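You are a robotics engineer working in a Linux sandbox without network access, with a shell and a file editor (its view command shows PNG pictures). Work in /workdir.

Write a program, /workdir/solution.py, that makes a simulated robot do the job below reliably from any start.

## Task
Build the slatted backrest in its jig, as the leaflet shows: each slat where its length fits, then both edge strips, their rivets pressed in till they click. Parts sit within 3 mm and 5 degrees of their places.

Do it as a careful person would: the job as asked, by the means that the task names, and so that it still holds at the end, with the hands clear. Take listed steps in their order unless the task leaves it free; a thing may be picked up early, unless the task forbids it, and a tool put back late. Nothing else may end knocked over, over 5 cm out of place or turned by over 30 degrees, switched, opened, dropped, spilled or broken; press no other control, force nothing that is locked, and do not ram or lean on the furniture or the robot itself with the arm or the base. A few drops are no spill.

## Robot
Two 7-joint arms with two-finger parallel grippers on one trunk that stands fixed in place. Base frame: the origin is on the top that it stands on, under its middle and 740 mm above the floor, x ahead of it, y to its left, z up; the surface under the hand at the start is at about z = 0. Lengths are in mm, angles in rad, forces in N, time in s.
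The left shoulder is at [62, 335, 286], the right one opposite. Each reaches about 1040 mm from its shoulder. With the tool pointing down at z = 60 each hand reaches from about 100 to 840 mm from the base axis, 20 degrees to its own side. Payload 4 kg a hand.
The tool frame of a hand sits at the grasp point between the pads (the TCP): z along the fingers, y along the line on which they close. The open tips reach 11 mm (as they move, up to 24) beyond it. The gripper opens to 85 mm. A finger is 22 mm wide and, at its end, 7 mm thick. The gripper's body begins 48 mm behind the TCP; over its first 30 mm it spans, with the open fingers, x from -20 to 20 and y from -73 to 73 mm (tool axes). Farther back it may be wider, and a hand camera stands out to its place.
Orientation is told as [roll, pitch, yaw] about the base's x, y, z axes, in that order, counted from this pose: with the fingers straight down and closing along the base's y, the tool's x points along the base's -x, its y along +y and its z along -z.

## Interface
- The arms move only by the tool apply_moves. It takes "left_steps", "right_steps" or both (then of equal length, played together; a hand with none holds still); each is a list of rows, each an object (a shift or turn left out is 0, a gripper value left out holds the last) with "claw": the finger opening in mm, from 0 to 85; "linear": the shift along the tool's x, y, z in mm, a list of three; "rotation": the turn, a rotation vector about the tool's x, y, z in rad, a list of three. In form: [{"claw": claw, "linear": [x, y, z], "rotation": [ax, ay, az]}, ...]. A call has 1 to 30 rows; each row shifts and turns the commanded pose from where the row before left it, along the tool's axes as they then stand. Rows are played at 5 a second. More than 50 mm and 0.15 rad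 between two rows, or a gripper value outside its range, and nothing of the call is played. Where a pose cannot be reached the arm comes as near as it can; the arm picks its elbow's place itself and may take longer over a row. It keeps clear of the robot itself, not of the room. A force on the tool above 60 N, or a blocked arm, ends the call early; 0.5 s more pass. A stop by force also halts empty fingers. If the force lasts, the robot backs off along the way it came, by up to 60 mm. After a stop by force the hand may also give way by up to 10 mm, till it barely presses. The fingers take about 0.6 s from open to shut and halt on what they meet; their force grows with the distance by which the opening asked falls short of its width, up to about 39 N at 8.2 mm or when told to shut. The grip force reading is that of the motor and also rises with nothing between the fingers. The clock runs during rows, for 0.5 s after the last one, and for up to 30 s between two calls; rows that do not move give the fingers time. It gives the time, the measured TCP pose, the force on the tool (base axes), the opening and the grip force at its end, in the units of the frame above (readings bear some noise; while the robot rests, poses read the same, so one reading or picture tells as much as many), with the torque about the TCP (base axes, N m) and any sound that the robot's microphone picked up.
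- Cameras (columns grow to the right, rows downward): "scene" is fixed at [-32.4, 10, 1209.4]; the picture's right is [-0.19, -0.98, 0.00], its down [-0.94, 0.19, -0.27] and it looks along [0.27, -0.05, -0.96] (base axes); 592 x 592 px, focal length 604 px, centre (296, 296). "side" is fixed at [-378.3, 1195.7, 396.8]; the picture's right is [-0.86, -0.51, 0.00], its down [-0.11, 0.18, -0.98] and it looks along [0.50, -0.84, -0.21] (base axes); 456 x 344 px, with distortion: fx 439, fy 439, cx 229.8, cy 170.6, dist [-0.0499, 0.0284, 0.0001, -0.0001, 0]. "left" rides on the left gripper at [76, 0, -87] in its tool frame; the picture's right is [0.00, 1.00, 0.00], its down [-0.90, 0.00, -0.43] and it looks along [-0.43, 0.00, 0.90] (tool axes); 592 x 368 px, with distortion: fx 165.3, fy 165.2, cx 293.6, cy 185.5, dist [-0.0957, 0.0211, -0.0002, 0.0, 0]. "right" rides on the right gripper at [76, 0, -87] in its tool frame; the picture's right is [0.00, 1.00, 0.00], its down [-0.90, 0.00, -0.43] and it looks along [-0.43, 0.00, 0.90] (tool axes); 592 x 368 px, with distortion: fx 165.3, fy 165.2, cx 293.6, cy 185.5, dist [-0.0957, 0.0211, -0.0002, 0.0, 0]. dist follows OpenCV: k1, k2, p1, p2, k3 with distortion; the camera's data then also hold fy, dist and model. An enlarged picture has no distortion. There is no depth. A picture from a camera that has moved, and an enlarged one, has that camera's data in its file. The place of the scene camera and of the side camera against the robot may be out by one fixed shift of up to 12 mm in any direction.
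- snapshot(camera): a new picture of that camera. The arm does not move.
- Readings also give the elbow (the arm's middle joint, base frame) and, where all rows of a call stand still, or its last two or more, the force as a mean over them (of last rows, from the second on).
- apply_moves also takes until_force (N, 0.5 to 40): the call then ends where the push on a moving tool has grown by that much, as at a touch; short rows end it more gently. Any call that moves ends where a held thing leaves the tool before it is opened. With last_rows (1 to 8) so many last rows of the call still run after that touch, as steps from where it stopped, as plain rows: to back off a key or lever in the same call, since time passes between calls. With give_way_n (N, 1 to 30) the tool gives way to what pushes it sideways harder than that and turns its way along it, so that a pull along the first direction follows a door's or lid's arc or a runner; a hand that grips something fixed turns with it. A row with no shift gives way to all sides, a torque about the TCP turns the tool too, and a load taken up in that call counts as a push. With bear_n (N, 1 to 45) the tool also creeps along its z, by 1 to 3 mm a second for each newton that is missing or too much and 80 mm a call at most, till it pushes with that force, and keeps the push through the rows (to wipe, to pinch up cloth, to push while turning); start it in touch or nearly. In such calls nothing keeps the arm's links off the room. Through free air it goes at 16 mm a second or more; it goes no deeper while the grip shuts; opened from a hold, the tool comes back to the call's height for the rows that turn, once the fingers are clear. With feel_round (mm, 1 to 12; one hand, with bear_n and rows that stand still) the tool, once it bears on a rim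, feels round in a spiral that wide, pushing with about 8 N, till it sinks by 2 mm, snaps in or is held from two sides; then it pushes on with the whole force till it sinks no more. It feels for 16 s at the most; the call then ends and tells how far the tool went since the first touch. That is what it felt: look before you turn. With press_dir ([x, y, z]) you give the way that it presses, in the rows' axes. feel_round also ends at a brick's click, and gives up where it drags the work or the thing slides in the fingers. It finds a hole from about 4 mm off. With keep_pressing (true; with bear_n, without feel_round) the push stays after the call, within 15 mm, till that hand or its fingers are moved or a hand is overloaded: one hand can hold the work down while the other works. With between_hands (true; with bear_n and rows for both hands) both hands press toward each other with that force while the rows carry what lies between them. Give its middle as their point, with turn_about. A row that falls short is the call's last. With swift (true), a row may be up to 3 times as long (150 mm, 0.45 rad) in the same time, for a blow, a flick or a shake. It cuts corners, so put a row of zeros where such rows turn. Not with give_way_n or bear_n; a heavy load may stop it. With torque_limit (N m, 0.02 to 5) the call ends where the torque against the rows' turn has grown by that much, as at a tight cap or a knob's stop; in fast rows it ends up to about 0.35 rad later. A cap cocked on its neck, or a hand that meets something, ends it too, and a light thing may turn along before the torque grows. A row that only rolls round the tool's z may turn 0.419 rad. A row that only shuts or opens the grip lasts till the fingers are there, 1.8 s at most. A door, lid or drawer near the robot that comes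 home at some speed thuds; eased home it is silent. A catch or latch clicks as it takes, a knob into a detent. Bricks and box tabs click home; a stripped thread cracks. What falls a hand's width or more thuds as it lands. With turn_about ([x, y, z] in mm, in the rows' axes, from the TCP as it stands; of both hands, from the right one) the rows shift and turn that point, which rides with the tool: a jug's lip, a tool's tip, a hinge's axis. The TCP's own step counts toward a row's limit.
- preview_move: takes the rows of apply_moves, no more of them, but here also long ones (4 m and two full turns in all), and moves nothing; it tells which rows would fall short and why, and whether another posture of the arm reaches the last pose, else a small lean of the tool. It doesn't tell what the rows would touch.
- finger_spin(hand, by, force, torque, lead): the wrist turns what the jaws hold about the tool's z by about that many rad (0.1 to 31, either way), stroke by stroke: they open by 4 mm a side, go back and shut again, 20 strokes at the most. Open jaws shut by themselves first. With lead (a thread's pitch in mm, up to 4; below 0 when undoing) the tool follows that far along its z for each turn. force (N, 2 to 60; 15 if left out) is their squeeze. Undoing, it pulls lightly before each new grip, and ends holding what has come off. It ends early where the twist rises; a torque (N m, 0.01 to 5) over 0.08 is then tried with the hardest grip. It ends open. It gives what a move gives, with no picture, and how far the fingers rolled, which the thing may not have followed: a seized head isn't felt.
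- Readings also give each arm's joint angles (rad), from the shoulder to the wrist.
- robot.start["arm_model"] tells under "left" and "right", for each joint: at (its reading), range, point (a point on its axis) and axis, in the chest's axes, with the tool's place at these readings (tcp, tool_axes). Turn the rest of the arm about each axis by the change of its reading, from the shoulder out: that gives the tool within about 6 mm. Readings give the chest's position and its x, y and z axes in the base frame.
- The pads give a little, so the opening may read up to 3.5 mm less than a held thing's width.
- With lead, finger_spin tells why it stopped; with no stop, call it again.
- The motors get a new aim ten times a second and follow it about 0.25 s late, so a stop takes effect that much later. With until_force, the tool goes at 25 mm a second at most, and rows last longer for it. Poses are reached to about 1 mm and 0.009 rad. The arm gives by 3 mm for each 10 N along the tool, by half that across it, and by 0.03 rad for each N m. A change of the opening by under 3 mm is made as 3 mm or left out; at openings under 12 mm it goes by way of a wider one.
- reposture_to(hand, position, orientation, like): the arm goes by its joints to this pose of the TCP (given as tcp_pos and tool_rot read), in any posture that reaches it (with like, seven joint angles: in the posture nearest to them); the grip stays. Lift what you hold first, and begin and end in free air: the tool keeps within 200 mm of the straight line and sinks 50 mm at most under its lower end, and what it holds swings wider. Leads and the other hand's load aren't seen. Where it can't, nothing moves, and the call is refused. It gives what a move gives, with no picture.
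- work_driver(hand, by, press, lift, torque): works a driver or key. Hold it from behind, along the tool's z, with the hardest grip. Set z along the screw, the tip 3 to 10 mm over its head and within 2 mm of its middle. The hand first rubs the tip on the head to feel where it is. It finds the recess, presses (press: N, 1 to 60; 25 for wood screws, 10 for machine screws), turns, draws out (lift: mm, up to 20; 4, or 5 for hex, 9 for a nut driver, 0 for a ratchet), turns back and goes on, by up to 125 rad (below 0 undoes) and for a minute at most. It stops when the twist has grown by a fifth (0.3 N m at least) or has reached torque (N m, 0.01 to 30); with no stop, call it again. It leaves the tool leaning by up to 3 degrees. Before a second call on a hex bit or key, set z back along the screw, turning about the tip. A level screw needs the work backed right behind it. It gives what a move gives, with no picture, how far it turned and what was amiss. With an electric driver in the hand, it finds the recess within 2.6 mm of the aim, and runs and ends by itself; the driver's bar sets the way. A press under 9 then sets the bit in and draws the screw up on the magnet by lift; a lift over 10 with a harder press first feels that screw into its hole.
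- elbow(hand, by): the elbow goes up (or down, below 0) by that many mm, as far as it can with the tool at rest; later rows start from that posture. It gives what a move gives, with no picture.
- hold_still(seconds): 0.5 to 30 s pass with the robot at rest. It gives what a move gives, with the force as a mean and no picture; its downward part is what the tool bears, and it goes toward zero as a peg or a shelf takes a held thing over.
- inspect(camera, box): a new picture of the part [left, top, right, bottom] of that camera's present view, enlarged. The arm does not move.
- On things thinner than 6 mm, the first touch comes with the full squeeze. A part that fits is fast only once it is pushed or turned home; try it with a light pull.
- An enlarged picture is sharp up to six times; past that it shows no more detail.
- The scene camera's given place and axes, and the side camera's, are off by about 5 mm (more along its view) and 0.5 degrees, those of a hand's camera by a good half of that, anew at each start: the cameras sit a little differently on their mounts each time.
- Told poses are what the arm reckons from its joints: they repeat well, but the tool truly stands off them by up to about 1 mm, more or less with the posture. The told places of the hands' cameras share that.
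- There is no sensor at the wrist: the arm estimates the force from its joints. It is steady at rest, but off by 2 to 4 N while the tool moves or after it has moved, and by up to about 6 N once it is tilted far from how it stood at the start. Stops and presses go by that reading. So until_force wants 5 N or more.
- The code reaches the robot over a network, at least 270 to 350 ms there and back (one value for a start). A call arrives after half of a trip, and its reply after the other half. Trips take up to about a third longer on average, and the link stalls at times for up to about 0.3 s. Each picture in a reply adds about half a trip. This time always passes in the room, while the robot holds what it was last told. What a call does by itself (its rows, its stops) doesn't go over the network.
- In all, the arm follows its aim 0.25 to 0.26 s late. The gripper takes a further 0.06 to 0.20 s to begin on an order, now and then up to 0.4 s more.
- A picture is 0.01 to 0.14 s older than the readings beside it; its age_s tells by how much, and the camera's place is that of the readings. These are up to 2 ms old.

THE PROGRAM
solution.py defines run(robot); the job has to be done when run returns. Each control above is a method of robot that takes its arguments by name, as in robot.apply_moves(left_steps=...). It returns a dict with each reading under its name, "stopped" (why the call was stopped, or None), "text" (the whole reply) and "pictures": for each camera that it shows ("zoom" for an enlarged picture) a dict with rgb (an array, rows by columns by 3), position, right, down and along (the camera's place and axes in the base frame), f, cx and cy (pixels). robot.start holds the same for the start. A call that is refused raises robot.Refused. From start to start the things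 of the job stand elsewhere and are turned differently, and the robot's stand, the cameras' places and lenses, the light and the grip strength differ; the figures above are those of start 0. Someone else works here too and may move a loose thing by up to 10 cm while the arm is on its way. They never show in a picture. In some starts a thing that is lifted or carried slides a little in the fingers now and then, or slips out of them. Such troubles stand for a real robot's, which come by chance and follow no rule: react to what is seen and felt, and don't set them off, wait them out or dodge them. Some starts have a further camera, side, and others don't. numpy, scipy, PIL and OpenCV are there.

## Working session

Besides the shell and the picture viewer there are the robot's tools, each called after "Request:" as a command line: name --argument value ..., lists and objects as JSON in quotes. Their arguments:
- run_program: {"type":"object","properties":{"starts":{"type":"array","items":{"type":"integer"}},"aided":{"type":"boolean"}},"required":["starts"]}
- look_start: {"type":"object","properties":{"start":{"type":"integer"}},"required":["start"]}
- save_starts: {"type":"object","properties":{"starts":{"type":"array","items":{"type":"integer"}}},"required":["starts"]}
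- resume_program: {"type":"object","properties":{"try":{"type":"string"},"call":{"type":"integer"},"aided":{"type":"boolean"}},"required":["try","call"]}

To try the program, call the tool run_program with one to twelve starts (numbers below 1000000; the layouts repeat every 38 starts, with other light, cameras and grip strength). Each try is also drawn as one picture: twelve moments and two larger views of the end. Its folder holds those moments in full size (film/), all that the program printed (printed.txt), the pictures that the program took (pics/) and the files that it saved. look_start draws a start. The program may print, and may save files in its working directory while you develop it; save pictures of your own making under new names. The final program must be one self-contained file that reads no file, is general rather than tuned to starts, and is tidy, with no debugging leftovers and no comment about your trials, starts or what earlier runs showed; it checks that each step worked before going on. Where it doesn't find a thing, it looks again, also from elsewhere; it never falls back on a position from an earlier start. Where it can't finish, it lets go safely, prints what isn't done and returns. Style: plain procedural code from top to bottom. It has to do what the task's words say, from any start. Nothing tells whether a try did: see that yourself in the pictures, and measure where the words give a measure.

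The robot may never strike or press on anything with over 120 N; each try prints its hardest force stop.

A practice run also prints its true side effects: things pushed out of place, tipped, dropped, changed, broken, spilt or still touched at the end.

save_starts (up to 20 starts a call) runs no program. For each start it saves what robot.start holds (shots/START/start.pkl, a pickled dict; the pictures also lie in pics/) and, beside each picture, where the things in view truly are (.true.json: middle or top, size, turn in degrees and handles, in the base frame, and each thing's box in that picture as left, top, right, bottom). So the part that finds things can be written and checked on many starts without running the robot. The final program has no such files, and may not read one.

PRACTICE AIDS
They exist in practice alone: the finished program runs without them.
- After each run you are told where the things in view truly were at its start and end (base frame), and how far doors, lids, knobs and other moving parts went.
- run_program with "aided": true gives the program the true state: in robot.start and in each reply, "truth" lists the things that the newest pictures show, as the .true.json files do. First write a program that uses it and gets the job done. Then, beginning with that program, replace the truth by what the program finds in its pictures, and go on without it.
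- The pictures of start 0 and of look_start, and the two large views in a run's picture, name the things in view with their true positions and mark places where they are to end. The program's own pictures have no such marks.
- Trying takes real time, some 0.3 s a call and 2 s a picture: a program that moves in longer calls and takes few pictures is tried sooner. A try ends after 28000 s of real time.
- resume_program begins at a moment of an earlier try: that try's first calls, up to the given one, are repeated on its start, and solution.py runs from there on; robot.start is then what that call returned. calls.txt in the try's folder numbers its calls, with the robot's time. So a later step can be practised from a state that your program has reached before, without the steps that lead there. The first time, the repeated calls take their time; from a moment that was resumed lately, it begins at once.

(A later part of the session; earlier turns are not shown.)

```bash
cd /workdir; cat src/c_vision.py src/d_find.py | head -c 29500
```

```text
# ------------------------------------------------------------------------------------- pictures

def told_pose(shot):
    told = pose(shot["position"])
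    told[:3, :3] = Rotation.from_matrix(np.c_[shot["right"], shot["down"], shot["along"]]).as_matrix()
    return told


def view_of(picture):
    """The pose that takes base coordinates to camera coordinates."""
    return inv(picture.told @ job.mount[picture.hand])


def pixels(picture, points):
    """Picture places of points in camera coordinates."""
    return picture.centre + picture.f * points[..., :2] / np.maximum(points[..., 2:], 1.0)


def project(picture, points):
    return pixels(picture, apply(view_of(picture), points))


def ground_points(picture, places, z):
    """Where the rays through picture places come down to the height z."""
    camera = inv(view_of(picture))
    rays = np.c_[(np.atleast_2d(places) - picture.centre) / picture.f, np.ones(np.size(places) // 2)] @ camera[:3, :3].T
    return camera[:3, 3] + rays * ((z - camera[2, 3]) / np.minimum(rays[:, 2], -0.05))[:, None]


def sample(image, places, smooth=True):
    """Image values at an array of picture places; 0 outside the image."""
    grid = np.clip(places, -9999, 9999).astype(np.float32)
    return cv2.remap(image, grid[..., 0], grid[..., 1], cv2.INTER_LINEAR if smooth else cv2.INTER_NEAREST)


def fill(mask, corners, value=1):
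    hull = cv2.convexHull(np.round(8 * np.clip(corners, -9999, 9999)).astype(np.int32))
    return cv2.fillConvexPoly(mask, hull, value, shift=3)


def silhouette(picture, pieces, where, grow=0):
    mask = np.zeros(picture.rgb.shape[:2], np.uint8)
    view = view_of(picture) @ where
    for piece in pieces:
        points = apply(view, piece)
        if points[:, 2].min() > 1:
            fill(mask, pixels(picture, points))
    return cv2.dilate(mask, disc(grow))


def disc(radius):
    size = 2 * int(round(radius)) + 1
    return cv2.getStructuringElement(cv2.MORPH_ELLIPSE, (size, size))


def tones(rgb):
    """Per pixel: lack of green, warmth and brightness, as logarithms."""
    red, green, blue = np.moveaxis(np.log(cv2.GaussianBlur(rgb, (0, 0), 1.0) + 2), -1, 0)
    return np.dstack([red + blue - 2 * green, red - blue, green])


def table_tone(rgb):
    """The commonest greenish tone of a wide picture."""
    values = tones(rgb).reshape(-1, 3)
    values = values[(values[:, 2] > 3.7) & (values[:, 2] < 5.45)]
    values = values[values[:, 0] < np.percentile(values[:, 0], 15) + 0.1]
    return np.median(values, 0)


def colour_maps(rgb, table):
    """How much each pixel looks like each kind of thing (0 to 1). A strip is blue, but in glare only just."""
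    grey, warm, light = np.moveaxis(tones(rgb) - table.astype(np.float32), -1, 0)

    def above(values, level, width):
        return np.clip(0.5 + (values - level) / width, 0, 1)

    strip, wood = above(-warm, 0.40, 0.2), above(warm, 0.38, 0.2)
    neutral = above(grey, 0.17, 0.12) * (1 - strip) * (1 - wood)
    backdrop = ((neutral < 0.3) & (light > -1.0)).astype(np.float32)
    level = cv2.blur(light * backdrop, (121, 121)) / (cv2.blur(backdrop, (121, 121)) + 0.02)
    bright = above(light - level, -0.28, 0.2)
    dark = np.maximum(neutral * (1 - bright), above(level - light, 1.0, 0.3))
    bare = above(-abs(grey), -0.13, 0.06) * above(-abs(warm), -0.22, 0.1)
    return {"table": bare * (1 - dark), "wood": wood * (1 - dark), "blue": strip * (1 - dark),
            "strip": above(-warm, 0.14, 0.2), "grey": neutral, "slat": neutral * bright, "dark": dark}


def develop(hand, shot, tool, opening):
    """Turn a picture of the robot's into one with camera pose, colour maps and the mask of what is in view."""
    picture = SimpleNamespace(hand=hand, rgb=np.asarray(shot["rgb"], np.float32), told=told_pose(shot), tool=tool,
                              f=shot["f"], centre=np.array([shot["cx"], shot["cy"]]) - 0.5, opening=opening)
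    if hand not in job.table_tone:
        job.table_tone[hand] = table_tone(picture.rgb)
    picture.colours = colour_maps(picture.rgb, job.table_tone[hand])
    margin = picture.f * (0.004 if hand in job.calibrated else 0.05)
    picture.open = 1 - silhouette(picture, gripper_pieces(opening), tool, margin + 1)
    picture.open[:4] = picture.open[-4:] = picture.open[:, :4] = picture.open[:, -4:] = 0
    return picture


# ------------------------------------------------------------------------------ fitting outlines

def visible_edges(picture, shape, view, mask):
    """The shape's edge samples that can be seen: points, picture places, outward normals, lip flags."""
    edges = shape.edges
    rays = inv(view)[:3, 3] - edges[:, :3]
    first, second = (edges[:, 6:9] * rays).sum(1) > 0, (edges[:, 9:12] * rays).sum(1) > 0
    lip = edges[:, 12] > 0
    edges = edges[np.where(lip, first, first & ~second if shape is FRAME else first != second)]
    points = apply(view, edges[:, :3])
    places = pixels(picture, points)
    along = pixels(picture, apply(view, edges[:, :3] + 0.1 * edges[:, 3:6])) - places
    normals = unit(along[:, ::-1] * [1, -1])
    outward = np.where(edges[:, 12:] > 0, edges[:, 9:12], edges[:, 6:9] + edges[:, 9:12])
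    outward = pixels(picture, apply(view, edges[:, :3] + 0.1 * outward)) - places
    normals *= np.where((normals * outward).sum(1) < 0, -1, 1)[:, None]
    keep = points[:, 2] > 20
    for strip in same_colour(STRIP, job.placed) if shape is RIVET else ():
        keep &= (abs(apply(inv(view_of(picture) @ strip.pose), points)) > STRIP.points.max(0) + [0, 0, 0.5]).any(1)
    if keep.any():
        keep &= sample(mask, places[None], False)[0] > 0
        if shape.colour in ("slat", "strip") or shape is RIVET:
            own = silhouette(picture, shape.pieces, inv(view_of(picture)) @ view)
            keep &= (sample(own, (places + 2.0 * normals)[None], False)[0] == 0) | (edges[:, 12] > 0)
    return edges[keep, :3], places[keep], normals[keep], edges[keep, 12] > 0


def find_edges(picture, colour, places, normals, lip, reach):
    """How far along its normal each edge lies from its expected place, and whether it is a clear one."""
    steps = np.arange(-np.ceil(reach) - 4, np.ceil(reach) + 4.1, 0.5)
    lines = places[:, None] + steps[None, :, None] * normals[:, None]
    along = (normals[:, ::-1] * [1, -1])[:, None]
    profile = sum(sample(picture.rgb, lines + k * along) for k in (-1, 0, 1)) / 3
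    slope = 2 * ndimage.gaussian_filter1d(profile, 1.6, axis=1, order=1)
    strength = np.where(lip[:, None], -slope.sum(2) / np.sqrt(3), norm(slope, axis=2))
    member = sample(picture.colours[colour], lines)
    leaving = np.where(lip[:, None], 1, np.clip(np.roll(member, 5, 1) - np.roll(member, -5, 1), 0, 1))
    if colour == "dark":
        leaving = np.maximum(leaving, 0.5 * (slope.sum(2) > 0))
    peak = (strength >= np.roll(strength, 1, 1)) & (strength > np.roll(strength, -1, 1)) & (abs(steps) <= reach)
    height, width = picture.open.shape
    peak &= ((lines > 2) & (lines < [width - 3, height - 3])).all(2)
    score = peak * np.sqrt(np.maximum(strength, 0)) * (0.15 + leaving) * np.exp(-0.5 * (steps / reach) ** 2)
    rows, best = np.arange(len(places)), np.clip(score.argmax(1), 1, len(steps) - 2)
    before, top, after = (strength[rows, best + k] for k in (-1, 0, 1))
    offsets = steps[best] + 0.25 * np.clip((before - after) / np.minimum(before - 2 * top + after, -1e-6), -1, 1)
    clear = (score[rows, best] > 0) & (top > 2.0)
    return offsets, clear * (0.25 + 0.75 * leaving[rows, best])


def fit_outlines(sights, spread, reaches, changes=0.0):
    """Find the small changes that lay outlines on their pictures.

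    A sight is (picture, shape, mask, view), where view(changes) takes the shape to the camera.
    spread is each change's expected size, and reaches the search width of each round in mm.
    Gives the changes, the outline's visible points and whether each of them lies on an edge.
    """
    spread = np.asarray(spread, float)
    changes = changes + np.zeros(len(spread))
    for reach_mm in reaches:
        matrix, pull = np.diag(spread ** -2.0), -changes / spread ** 2
        seen, hits = [np.zeros((0, 3))], [np.zeros(0, bool)]
        for picture, shape, mask, view in sights:
            points, places, normals, lip = visible_edges(picture, shape, view(changes), mask)
            if len(points) < 5:
                continue
            scale = picture.f / np.median(apply(view(changes), points)[:, 2])
            reach = max(2.0, reach_mm * scale)
            offsets, trust = find_edges(picture, shape.colour, places, normals, lip, reach)
            if shape is FRAME and reach_mm > 1.3:
                trust[lip] = 0  # Shadows in the pockets look like their lips, so the rim comes first.
            slopes = np.array([((pixels(picture, apply(view(changes + step), points)) - places) * normals).sum(1)
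                               for step in np.diag(spread * 1e-3)]).T / (spread * 1e-3)
            weights = trust / (1 + (offsets / (0.35 * reach)) ** 2) ** 2 / max(1.0, 0.4 * reach) ** 2
            matrix += slopes.T @ (slopes * weights[:, None])
            pull += slopes.T @ (weights * offsets)
            seen.append(points)
            hits.append((trust > 0.4) & (abs(offsets) < max(1.2, 0.5 * scale)))
        changes += np.linalg.solve(matrix, pull)
    return changes, np.vstack(seen), np.concatenate(hits)


def locate(pictures, shape, guess, spread, reach, hidden_by=()):
    """Refine a shape's pose. spread: shifts and turns about its own axes and, for a slat, its stretch.

    A picture from a second place may be a little off against the first.
    The result's share is the part of the outline that lies on edges; ends is the same for a bar's poorer end.
    """
    def view(picture):
        apart = norm(picture.told[:3, 3] - pictures[0].told[:3, 3]) > 5
        return lambda changes: (view_of(picture) @ moved(guess, apart * changes[7:]) @ nudge(changes)
                                @ np.diag([1 + changes[6], 1, 1, 1]))

    sights = [(picture, shape, uncovered(picture, hidden_by), view(picture)) for picture in pictures]
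    reaches = [*np.geomspace(reach, 0.6, 3 + int(2 * np.log(reach / 0.6))), 0.6]
    changes, points, hits = fit_outlines(sights, (*spread, 1e-6)[:7] + (0.3, 0.3, 0.3), reaches)
    ends = [side * points[:, 0] > shape.points[:, 0].max() - np.where(abs(points[:, 1]) < 4, 15, 1.5) for side in (-1, 1)]
    ends = [1.0 if shape is RIVET else hits[end].sum() / max(end.sum(), 4) for end in ends]
    return SimpleNamespace(shape=shape, pose=guess @ nudge(changes), stretch=1 + changes[6], hits=hits.sum(),
                           share=hits.sum() / max(len(hits), 20), ends=min(ends), best_end=max(ends))


def locate_near(pictures, shape, guess, spread, hidden_by=()):
    """Locate a shape that may lie some millimetres beside a guess, as when another camera has measured it."""
    fits = []
    for shift in (0 * UP, *ring(2.5, 6), *ring(5, 10)):
        fits.append(locate(pictures, shape, moved(guess, shift), spread, 3, hidden_by))
        if min(fits[-1].share, fits[-1].best_end) > 0.85:
            break
    return max(fits, key=lambda fit: fit.share + 0.5 * fit.best_end)


def same_colour(shape, things):
    return [thing for thing in things if thing.shape.colour == shape.colour]


def uncovered(picture, things):
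    """The mask of the pixels that show neither the hand nor one of the things."""
    mask = picture.open
    for thing in things:
        mask = mask & (1 - silhouette(picture, thing.shape.pieces, thing.pose, 1 + picture.f / 150))
    return mask


def photograph(hand, points=None, margin=6):
    """An enlarged picture of some points of the room, or the whole view without distortion."""
    arm, lens = job.arm[hand], job.robot.start["pictures"][hand]
    size = np.array(lens["rgb"].shape[1::-1], float)
    low, high = np.zeros(2), size
    if points is not None:
        rays = apply(inv(arm.tool @ job.camera[hand] @ job.mount[hand]), np.atleast_2d(points))
        rays = np.clip(rays[:, :2] / np.maximum(rays[:, 2:], 1), -2, 2)
        square = (rays ** 2).sum(1, keepdims=True)
        places = lens["f"] * rays * (1 + lens["dist"][0] * square + lens["dist"][1] * square ** 2) + [lens["cx"], lens["cy"]]
        half = size / 2 * np.clip(((np.ptp(places, axis=0) + 2 * margin) / size).max(), 1 / 6, 1)
        centre = np.clip((places.min(0) + places.max(0)) / 2, half, size - half)
        low, high = centre - half, centre + half
    reply = note(job.robot.inspect(camera=hand, box=np.r_[low, high].tolist()))
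    return develop(hand, reply["pictures"]["zoom"], arm.tool, arm.opening)
# ---------------------------------------------------------------------------------- looking round

def cheapest(options, judge):
    """The option with the least sum of its own cost and the judge's; the judge's None rules it out."""
    best, least = None, np.inf
    for option in sorted(options, key=lambda option: option.cost):
        if option.cost >= least:
            break
        extra = judge(option, least - option.cost)
        if extra is not None and option.cost + extra < least:
            best = option
            best.total = least = option.cost + extra
    return best


def look(points, height, hands=HANDS, wish=lambda tool, eye: 0.0, showing=None):
    """Take a camera above some points and photograph them, or others. wish gives each pose a further cost."""
    points = np.atleast_2d(points)
    centre = points.mean(0)
    slants = [np.zeros(3)] + [size * towards(k * np.pi / 4) for size in (0.22, 0.45, 0.7) for k in range(8)]
    options = []
    for heading, lean in itertools.product(np.arange(16) * np.pi / 8, (0, 0.3, -0.3, 0.6, -0.6)):
        upright = tool_pose((0, 0, 0), heading, lean)
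        for slant in slants:
            eye = centre + height * (UP + slant)
            x, y, z = ((points - eye) @ upright[:3, :3]).T
            if (x > -0.45 * z).all() and (x < 0.3 * z).all() and (abs(y) < 1.2 * z).all():
                tool = moved(upright, eye - upright[:3, :3] @ CAMERA_AT)
                cost = 3 * norm(slant) + 0.5 * abs(lean) + wish(tool, eye)
                options += [SimpleNamespace(cost=cost, hand=hand, tool=tool) for hand in hands]
    heights = travel_map()

    def judge(option, allowed):
        arm, joints = job.arm[option.hand], posture(option.hand, option.tool)
        if joints is None:
            return None
        cost = strain(joints) + 0.3 * abs(joints - arm.joints).max() + setbacks_at(option.hand, option.tool)
        cloud = moving_cloud(option.hand, arm.opening, None)
        if cost < allowed and headroom(apply(option.tool, cloud), heights) > 3:
            return None if hover_over(option.hand, option.tool, cloud, heights) is None else cost
        return None

    for _ in range(3):
        view = cheapest(options, judge)
        if view is None:
            break
        try:
            travel(view.hand, view.tool)
            return photograph(view.hand, points if showing is None else showing)
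        except Setback:
            job.setbacks.append(view)
    raise Setback("no camera gets a view there")


def setbacks_at(hand, tool):
    """A cost for poses like those at which something went wrong before."""
    return sum(2.5 for old in job.setbacks if old.hand == hand and norm(old.tool[:3, 3] - tool[:3, 3]) < 30
               and norm(old.tool[:3, :3] - tool[:3, :3]) < 0.5)


def look_twice(points, height, showing=None):
    """Two pictures of some points from directions that differ enough to tell heights."""
    first = look(points, height, job.calibrated, showing=showing)
    before = first.told[:3, 3]
    second = look(points, height, [first.hand], lambda tool, eye: 30 * max(0, 0.42 - norm(eye - before) / height), showing)
    return [first, second]


def from_above(picture, image, z):
    """An image laid on a 4 mm grid of the map, as if all that it shows lay at the height z."""
    xs, ys = np.meshgrid(*(start + np.arange(0, size, 4) for start, size in zip(MAP_ORIGIN, MAP_SIZE)))
    return sample((image * picture.open).astype(np.float32), project(picture, np.dstack([xs, ys, np.full(xs.shape, z)])))


def map_room(pictures):
    """Mark as obstacles all places where neither table nor a known part has been seen."""
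    for picture in pictures:
        seen = (from_above(picture, picture.colours["table"], 0) > 0.6).astype(np.uint8)
        job.table |= cv2.morphologyEx(seen, cv2.MORPH_OPEN, disc(2))
    job.table |= (part_heights(10)[::4, ::4] > 0).astype(np.uint8)
    labels, _ = ndimage.label(cv2.morphologyEx(job.table, cv2.MORPH_CLOSE, disc(4)))
    sizes = np.bincount(labels.ravel())
    free = (labels > 0) & (sizes[labels] > 0.15 * sizes[1:].max())
    inside = [np.argwhere(free)[:, ::-1]] + [(place[:2] + ring(150, 16)[:, :2] - MAP_ORIGIN) / 4 for place in job.stands]
    inside = np.vstack(inside)
    inside = fill(np.zeros_like(job.table), np.vstack([inside, inside * [0, 1]])) > 0
    # Obstacles may lean back a little from their foot, as a leaflet on its stand does.
    depth = np.cumsum(~free, 1)
    depth -= np.maximum.accumulate(depth * free, 1)
    room = np.where(inside, np.where(free, TABLE, np.minimum(20 + 16 * depth, job.tops)), WALL).astype(np.float32)
    for place, radius in POSTS:
        fill(room, (ring(radius, 16)[:, :2] + place - MAP_ORIGIN) / 4, TALL)
    job.room, job.room_for_links = (cv2.resize(cv2.dilate(room, disc(margin / 4)), MAP_SIZE, interpolation=cv2.INTER_NEAREST)
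                                    for margin in (8, LINK_RADIUS + 4))


def gauge_obstacles(point):
    """Look at a point from all sides. Obstacles near it end below the lines along which the table is seen."""
    near = fill(np.zeros_like(job.table), (ring(220, 16) + point - [*MAP_ORIGIN, 0])[:, :2] / 4)
    for side in ring(300, 8):
        with contextlib.suppress(Setback):
            picture = look(point, 427, job.calibrated, lambda tool, eye: norm((eye - point - side)[:2]) / 25, point + ring(260, 8))
            clear = np.maximum(picture.colours["table"], 1 - uncovered(picture, job.loose))
            for z in (*range(20, 100, 8), 120, 160, 200):
                seen = cv2.morphologyEx(near & (from_above(picture, clear, z) > 0.6), cv2.MORPH_OPEN, disc(1))
                job.tops = np.minimum(job.tops, np.where(seen, z, TALL))
            map_room([picture])


def scan_table(x, height):
    """Pictures of the table in bands across the robot's reach, taken from about the line at x."""
    ys = MAP_ORIGIN[1] + np.flatnonzero((job.room[:, 400:900] < 0).any(1))
    low, high = np.clip((-900, 700) if job.frame is None else job.frame[1, 3] + np.array([-520, 440]),
                        ys.min() + 110, ys.max() - 110)
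    pictures = []
    for y in np.linspace(low, high, 2 + int((high - low) / 195)):
        try:
            pictures.append(look([[x - 350, y, 0], [x + 350, y, 0]], height, [HANDS[int(y > 0)]]))
        except Setback:
            continue
        map_room(pictures[-1:])
    return pictures


# ------------------------------------------------------------------------ the frame and the cameras

def find_frame(pictures):
    """Search the pictures for the grey trapezoid with the jig's wood inside it."""
    seen = np.maximum(sum(from_above(picture, 1, FRAME_HEIGHT) for picture in pictures), 1)
    grey = sum(from_above(p, p.colours["dark"] + p.colours["slat"], FRAME_HEIGHT) for p in pictures) / seen
    wood = sum(from_above(p, p.colours["wood"], FRAME_HEIGHT) for p in pictures) / seen
    matches = []
    for heading in np.radians(np.arange(0, 360, 3)):
        outer, inner, middle = (fill(np.zeros((121, 121), np.float32),
                                     60 + apply(pose(heading=heading), frame_outline(inset, 0))[:, :2] / 4)
                                for inset in (2, 24, 45))
        score = cv2.filter2D(grey, -1, (outer - inner) / (outer - inner).sum()) + cv2.filter2D(wood, -1, middle / middle.sum())
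        _, best, _, place = cv2.minMaxLoc(score)
        matches.append((best, heading, place))
    score, heading, place = max(matches)
    guess = pose([*(MAP_ORIGIN + 4 * np.array(place)), FRAME_HEIGHT], heading)
    nearest = min(pictures, key=lambda picture: norm(picture.told[:3, 3] - guess[:3, 3]))
    return locate([nearest], FRAME, guess, (6, 6, 3, 1e-3, 1e-3, 0.03), 10).pose if score > 1.4 else None


def calibrate(hand):
    """Measure how a hand's camera sits on its mount, from its pads and three views of the frame."""
    set_fingers(hand, 30)
    points = apply(job.frame, ring(25, 4))
    azimuth = heading_of(job.frame[:3, 3] - SHOULDER[hand])
    pictures = []
    for spin in sorted((-1.9, 0, 1.9), key=lambda spin: spin * np.sign(job.arm[hand].joints[6]), reverse=True):
        pictures.append(look(points, 250, [hand], lambda tool, eye: 2 * abs(wrap(heading_of(tool[:3, 0]) - azimuth + spin)),
                             apply(job.frame, frame_outline(0, 0))))
    close_up = photograph(hand, apply(job.arm[hand].tool, pad_shape(30).edges[:, :3]), 15)
    job.mount[hand], job.frame = fit_mount(pictures, close_up)
    job.jig[hand] = job.frame
    job.calibrated.append(hand)


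def fit_mount(pictures, close_up):
    """The camera's true pose against its told one, and the frame's pose. Each view may be a little off."""
    level = pose([*job.frame[:2, 3], FRAME_HEIGHT + TABLE / 2], heading_of(job.frame[:3, 0]))

    def frame_at(changes):
        return level @ pose(changes[6:9], changes[9])

    def view(k):
        return lambda changes: (inv(moved(pictures[k].told, changes[10 + 3 * k:13 + 3 * k]) @ nudge(changes))
                                @ frame_at(changes))

    sights = [(picture, FRAME, picture.open, view(k)) for k, picture in enumerate(pictures)]
    spread = [5, 5, 9] + [0.007] * 3 + [8, 8, 0.3, 0.02] + [0.3] * 9 + [0.04]
    changes, _, hits = fit_outlines(sights, spread, (16, 14, 12, 10, 8, 6, 4, 3, 2, 1.5, 1, 0.6))
    if hits.mean() < 0.55:
        raise Setback("the frame's outline does not fit the pictures")
    sights.append((close_up, pad_shape(close_up.opening), np.ones_like(close_up.open),
                   lambda changes: inv(close_up.told @ nudge(changes)) @ close_up.tool @ np.diag([1, 1 + changes[-1], 1, 1])))
    changes, _, _ = fit_outlines(sights, spread, (2.5, 2, 1.5, 1, 0.6, 0.6), changes)
    return nudge(changes), frame_at(changes)


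def sight_frame(pictures, hidden_by):
    """Measure the frame anew within its play in the jig. Shadows look much like its lips, so several places are tried."""
    jig, fits = job.jig[pictures[0].hand], []
    for guess in [job.frame] + [moved(jig, shift) for shift in sorted(1.3 * box(range(-2, 3), range(-2, 3), [0]), key=norm)[:21]]:
        fit = locate(pictures, FRAME, guess, (1, 1, 0.5, 0.002, 0.002, 0.004), 1.2, hidden_by)
        if norm(fit.pose[:2, 3] - jig[:2, 3]) < 4 and fit.share > 0.5:
            fits.append(fit)
            if fit.share > 0.88 and fit.hits >= max(other.hits for other in fits):
                break
    if not fits:
        return job.frame
    fit = max(fits, key=lambda fit: fit.hits * fit.share * np.exp(-sum(norm(fit.pose[:2, 3] - known[:2, 3]) ** 2
                                                                       for known in (jig, job.frame)) / 32))
    job.frame = pose([*fit.pose[:2, 3], job.frame[2, 3]], heading_of(fit.pose[:3, 0]))
    for seat in job.placed:
        seat.pose = job.frame @ seat.local
    return fit.pose


# --------------------------------------------------------------------------------- the loose parts

def patches(picture, mask, z, thinnest):
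    """The whole patches of a mask that are thick enough, each as points at the height z."""
    scale = picture.f / (picture.told[2, 3] - z)
    labels, _ = ndimage.label(cv2.morphologyEx(mask, cv2.MORPH_OPEN, disc(max(1, thinnest / 2 * scale))))
    cut = set(labels[cv2.erode(picture.open, disc(2)) == 0])
    found = []
    for label in set(np.flatnonzero(np.bincount(labels.ravel()) > 35 * scale ** 2)) - cut - {0}:
        points = ground_points(picture, np.argwhere(labels == label)[:, ::-1], z)
        centre, sides, angle = cv2.minAreaRect(points[:, :2].astype(np.float32))
        if job.room[cells(np.array(centre))] < WALL:
            found.append(SimpleNamespace(points=points, centre=np.r_[centre, z], length=max(sides), width=min(sides),
                                         heading=np.radians(angle + 90 * (sides[1] > sides[0]))))
    return found


def over_table(picture, mask, z):
    """The part of a mask that does not lie on obstacles."""
    mask = mask.copy()
    mask[mask > 0] = job.room[cells(ground_points(picture, np.argwhere(mask)[:, ::-1], z))] < 0
    return mask


def bar_colour(picture, shape):
    return picture.colours["blue" if shape is STRIP else "slat"]


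def bar_patches(picture, shape):
    """The patches that have the size and colour of a bar like a shape."""
    z = min(shape.height, 15)
    mask = (bar_colour(picture, shape) > 0.5) & uncovered(picture, same_colour(shape, job.placed))
    return [patch for some in (mask, over_table(picture, mask, z)) for patch in patches(picture, some, z, 2)
            if 190 < patch.length < 340 and 6 < patch.width < 50]


def rolls_of(shape):
    """The ways up in which a bar can lie."""
    return (0, np.pi / 2) if shape is STRIP else (0, np.pi / 2, np.pi, -np.pi / 2)


def resting(shape, where, heights):
    """A shape's pose raised or lowered till it stands on the map."""
    return moved(where, (TABLE / -2 - headroom(apply(where, shape.points), heights)) * UP)


def on_table(shape, where):
    return moved(where, (0.3 - apply(where, shape.points)[:, 2].min()) * UP)


def evidence(picture, shape, known):
    """Per pixel: 1 for a bar's colour that no known part explains, below 0 for other colours, else 0."""
    scale, own = picture.f / picture.told[2, 3], bar_colour(picture, shape)
    fresh = (own > 0.5) & picture.open
    for thing in same_colour(shape, known):
        fresh &= 1 - silhouette(picture, thing.shape.pieces, thing.pose, 0.6 + scale)
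    too_wide = cv2.dilate(cv2.morphologyEx(fresh, cv2.MORPH_OPEN, disc(26 * scale)), disc(6 * scale))
    other = np.clip(1 - 2 * own, 0, 1) * (1 - 0.5 * picture.colours["dark"]) * picture.open
    return (over_table(picture, fresh & (1 - too_wide), 20) - other).astype(np.float32)


def coverage(picture, image, shape, poses):
    """For each of a bar's poses, the sum of an image over its silhouette; ones give about 1 from above."""
    points, normals, views = shape.skin[:, :3], shape.skin[:, 3:], view_of(picture) @ poses
    seen = points @ views[:, :3, :3].transpose(0, 2, 1) + views[:, None, :3, 3]
    facing = -(points * normals).sum(1) - np.einsum("ni,nij->nj", views[:, :3, 3], views[:, :3, :3]) @ normals.T
    areas = np.maximum(facing, 0) / np.maximum(norm(seen, axis=2), 50)
    return 2.7 * (sample(image, pixels(picture, seen)) * areas).mean(1)


def hunt(pictures, shape, others):
    """Seek a bar that lies anyhow, even across others: breed poses till they cover the most evidence.

    Gives the best pose for each way up, best first, each with its score.
    """
    rng, heights = np.random.default_rng(0), np.maximum(heights_with(others), job.room)
    images = [evidence(picture, shape, others + job.placed) for picture in pictures]
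    seeds = np.vstack([ground_points(picture, np.argwhere(image > 0)[:, ::-1], rng.uniform(5, 70, (image > 0).sum()))
                       for picture, image in zip(pictures, images)] + [job.frame[:3, 3]])

    def poses(rows):
        result = np.tile(np.eye(4), (len(rows), 1, 1))
        result[:, :3, :3], result[:, :3, 3] = Rotation.from_euler("ZYX", rows[:, 3:]).as_matrix(), rows[:, :3]
        return result @ pose((0, 0, -0.6 * shape.height))

    def scores(where):
        points = shape.skin[:, :3] @ where[:, :3, :3].transpose(0, 2, 1) + where[:, None, :3, 3]
        halves = np.array_split(points[..., 2] - heights[cells(points)], 2, axis=1)
        unrest = sum(np.maximum(abs(half.min(1)) - 2.5, 0) for half in halves)
        return sum(coverage(*pair, shape, where) for pair in zip(pictures, images)) - np.minimum(0.015 * unrest, 0.6)

    found = []
    for roll in rolls_of(shape):
        rows = np.c_[rng.choice(seeds, 8000), rng.uniform(0, np.pi, 8000), rng.normal([0, roll], 0.1, (8000, 2))]
        rows[:, :3] -= poses(rows)[:, :3, 0] * rng.uniform(-0.5, 0.5, (8000, 1)) * shape.length
        for size in np.geomspace(1, 0.03, 40):
            best = rows[np.argsort(-scores(poses(rows)))[:25]]
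            parents, first, second = (rng.choice(best, 200) for _ in range(3))
            alike = norm((first - second)[:, :3], axis=1, keepdims=True) < 60
            children = parents + 0.6 * alike * (first - second) + size * rng.normal(0, [6, 6, 6, 0.05, 0.05, 0.15], (200, 6))
            children[:, 5] = np.clip(children[:, 5], roll - 0.6, roll + 0.6)
            rows = np.vstack([best, children])
        where = poses(best[:1])
        found.append(SimpleNamespace(shape=shape, pose=where[0], score=scores(where)[0], share=0.5, ends=0.0))
    return sorted(found, key=lambda thing: -thing.score)


def missing_slats():
    return [slat for slat in SLATS if all(seat.shape is not slat for seat in job.placed)] or SLATS


def slat_of_length(length):
    return min(missing_slats(), key=lambda slat: abs(slat.length - length))


def is_sure(fit):
    return fit.share > 0.72 and fit.ends > 0.6


def quality(fit):
    return fit.share + 0.3 *
```

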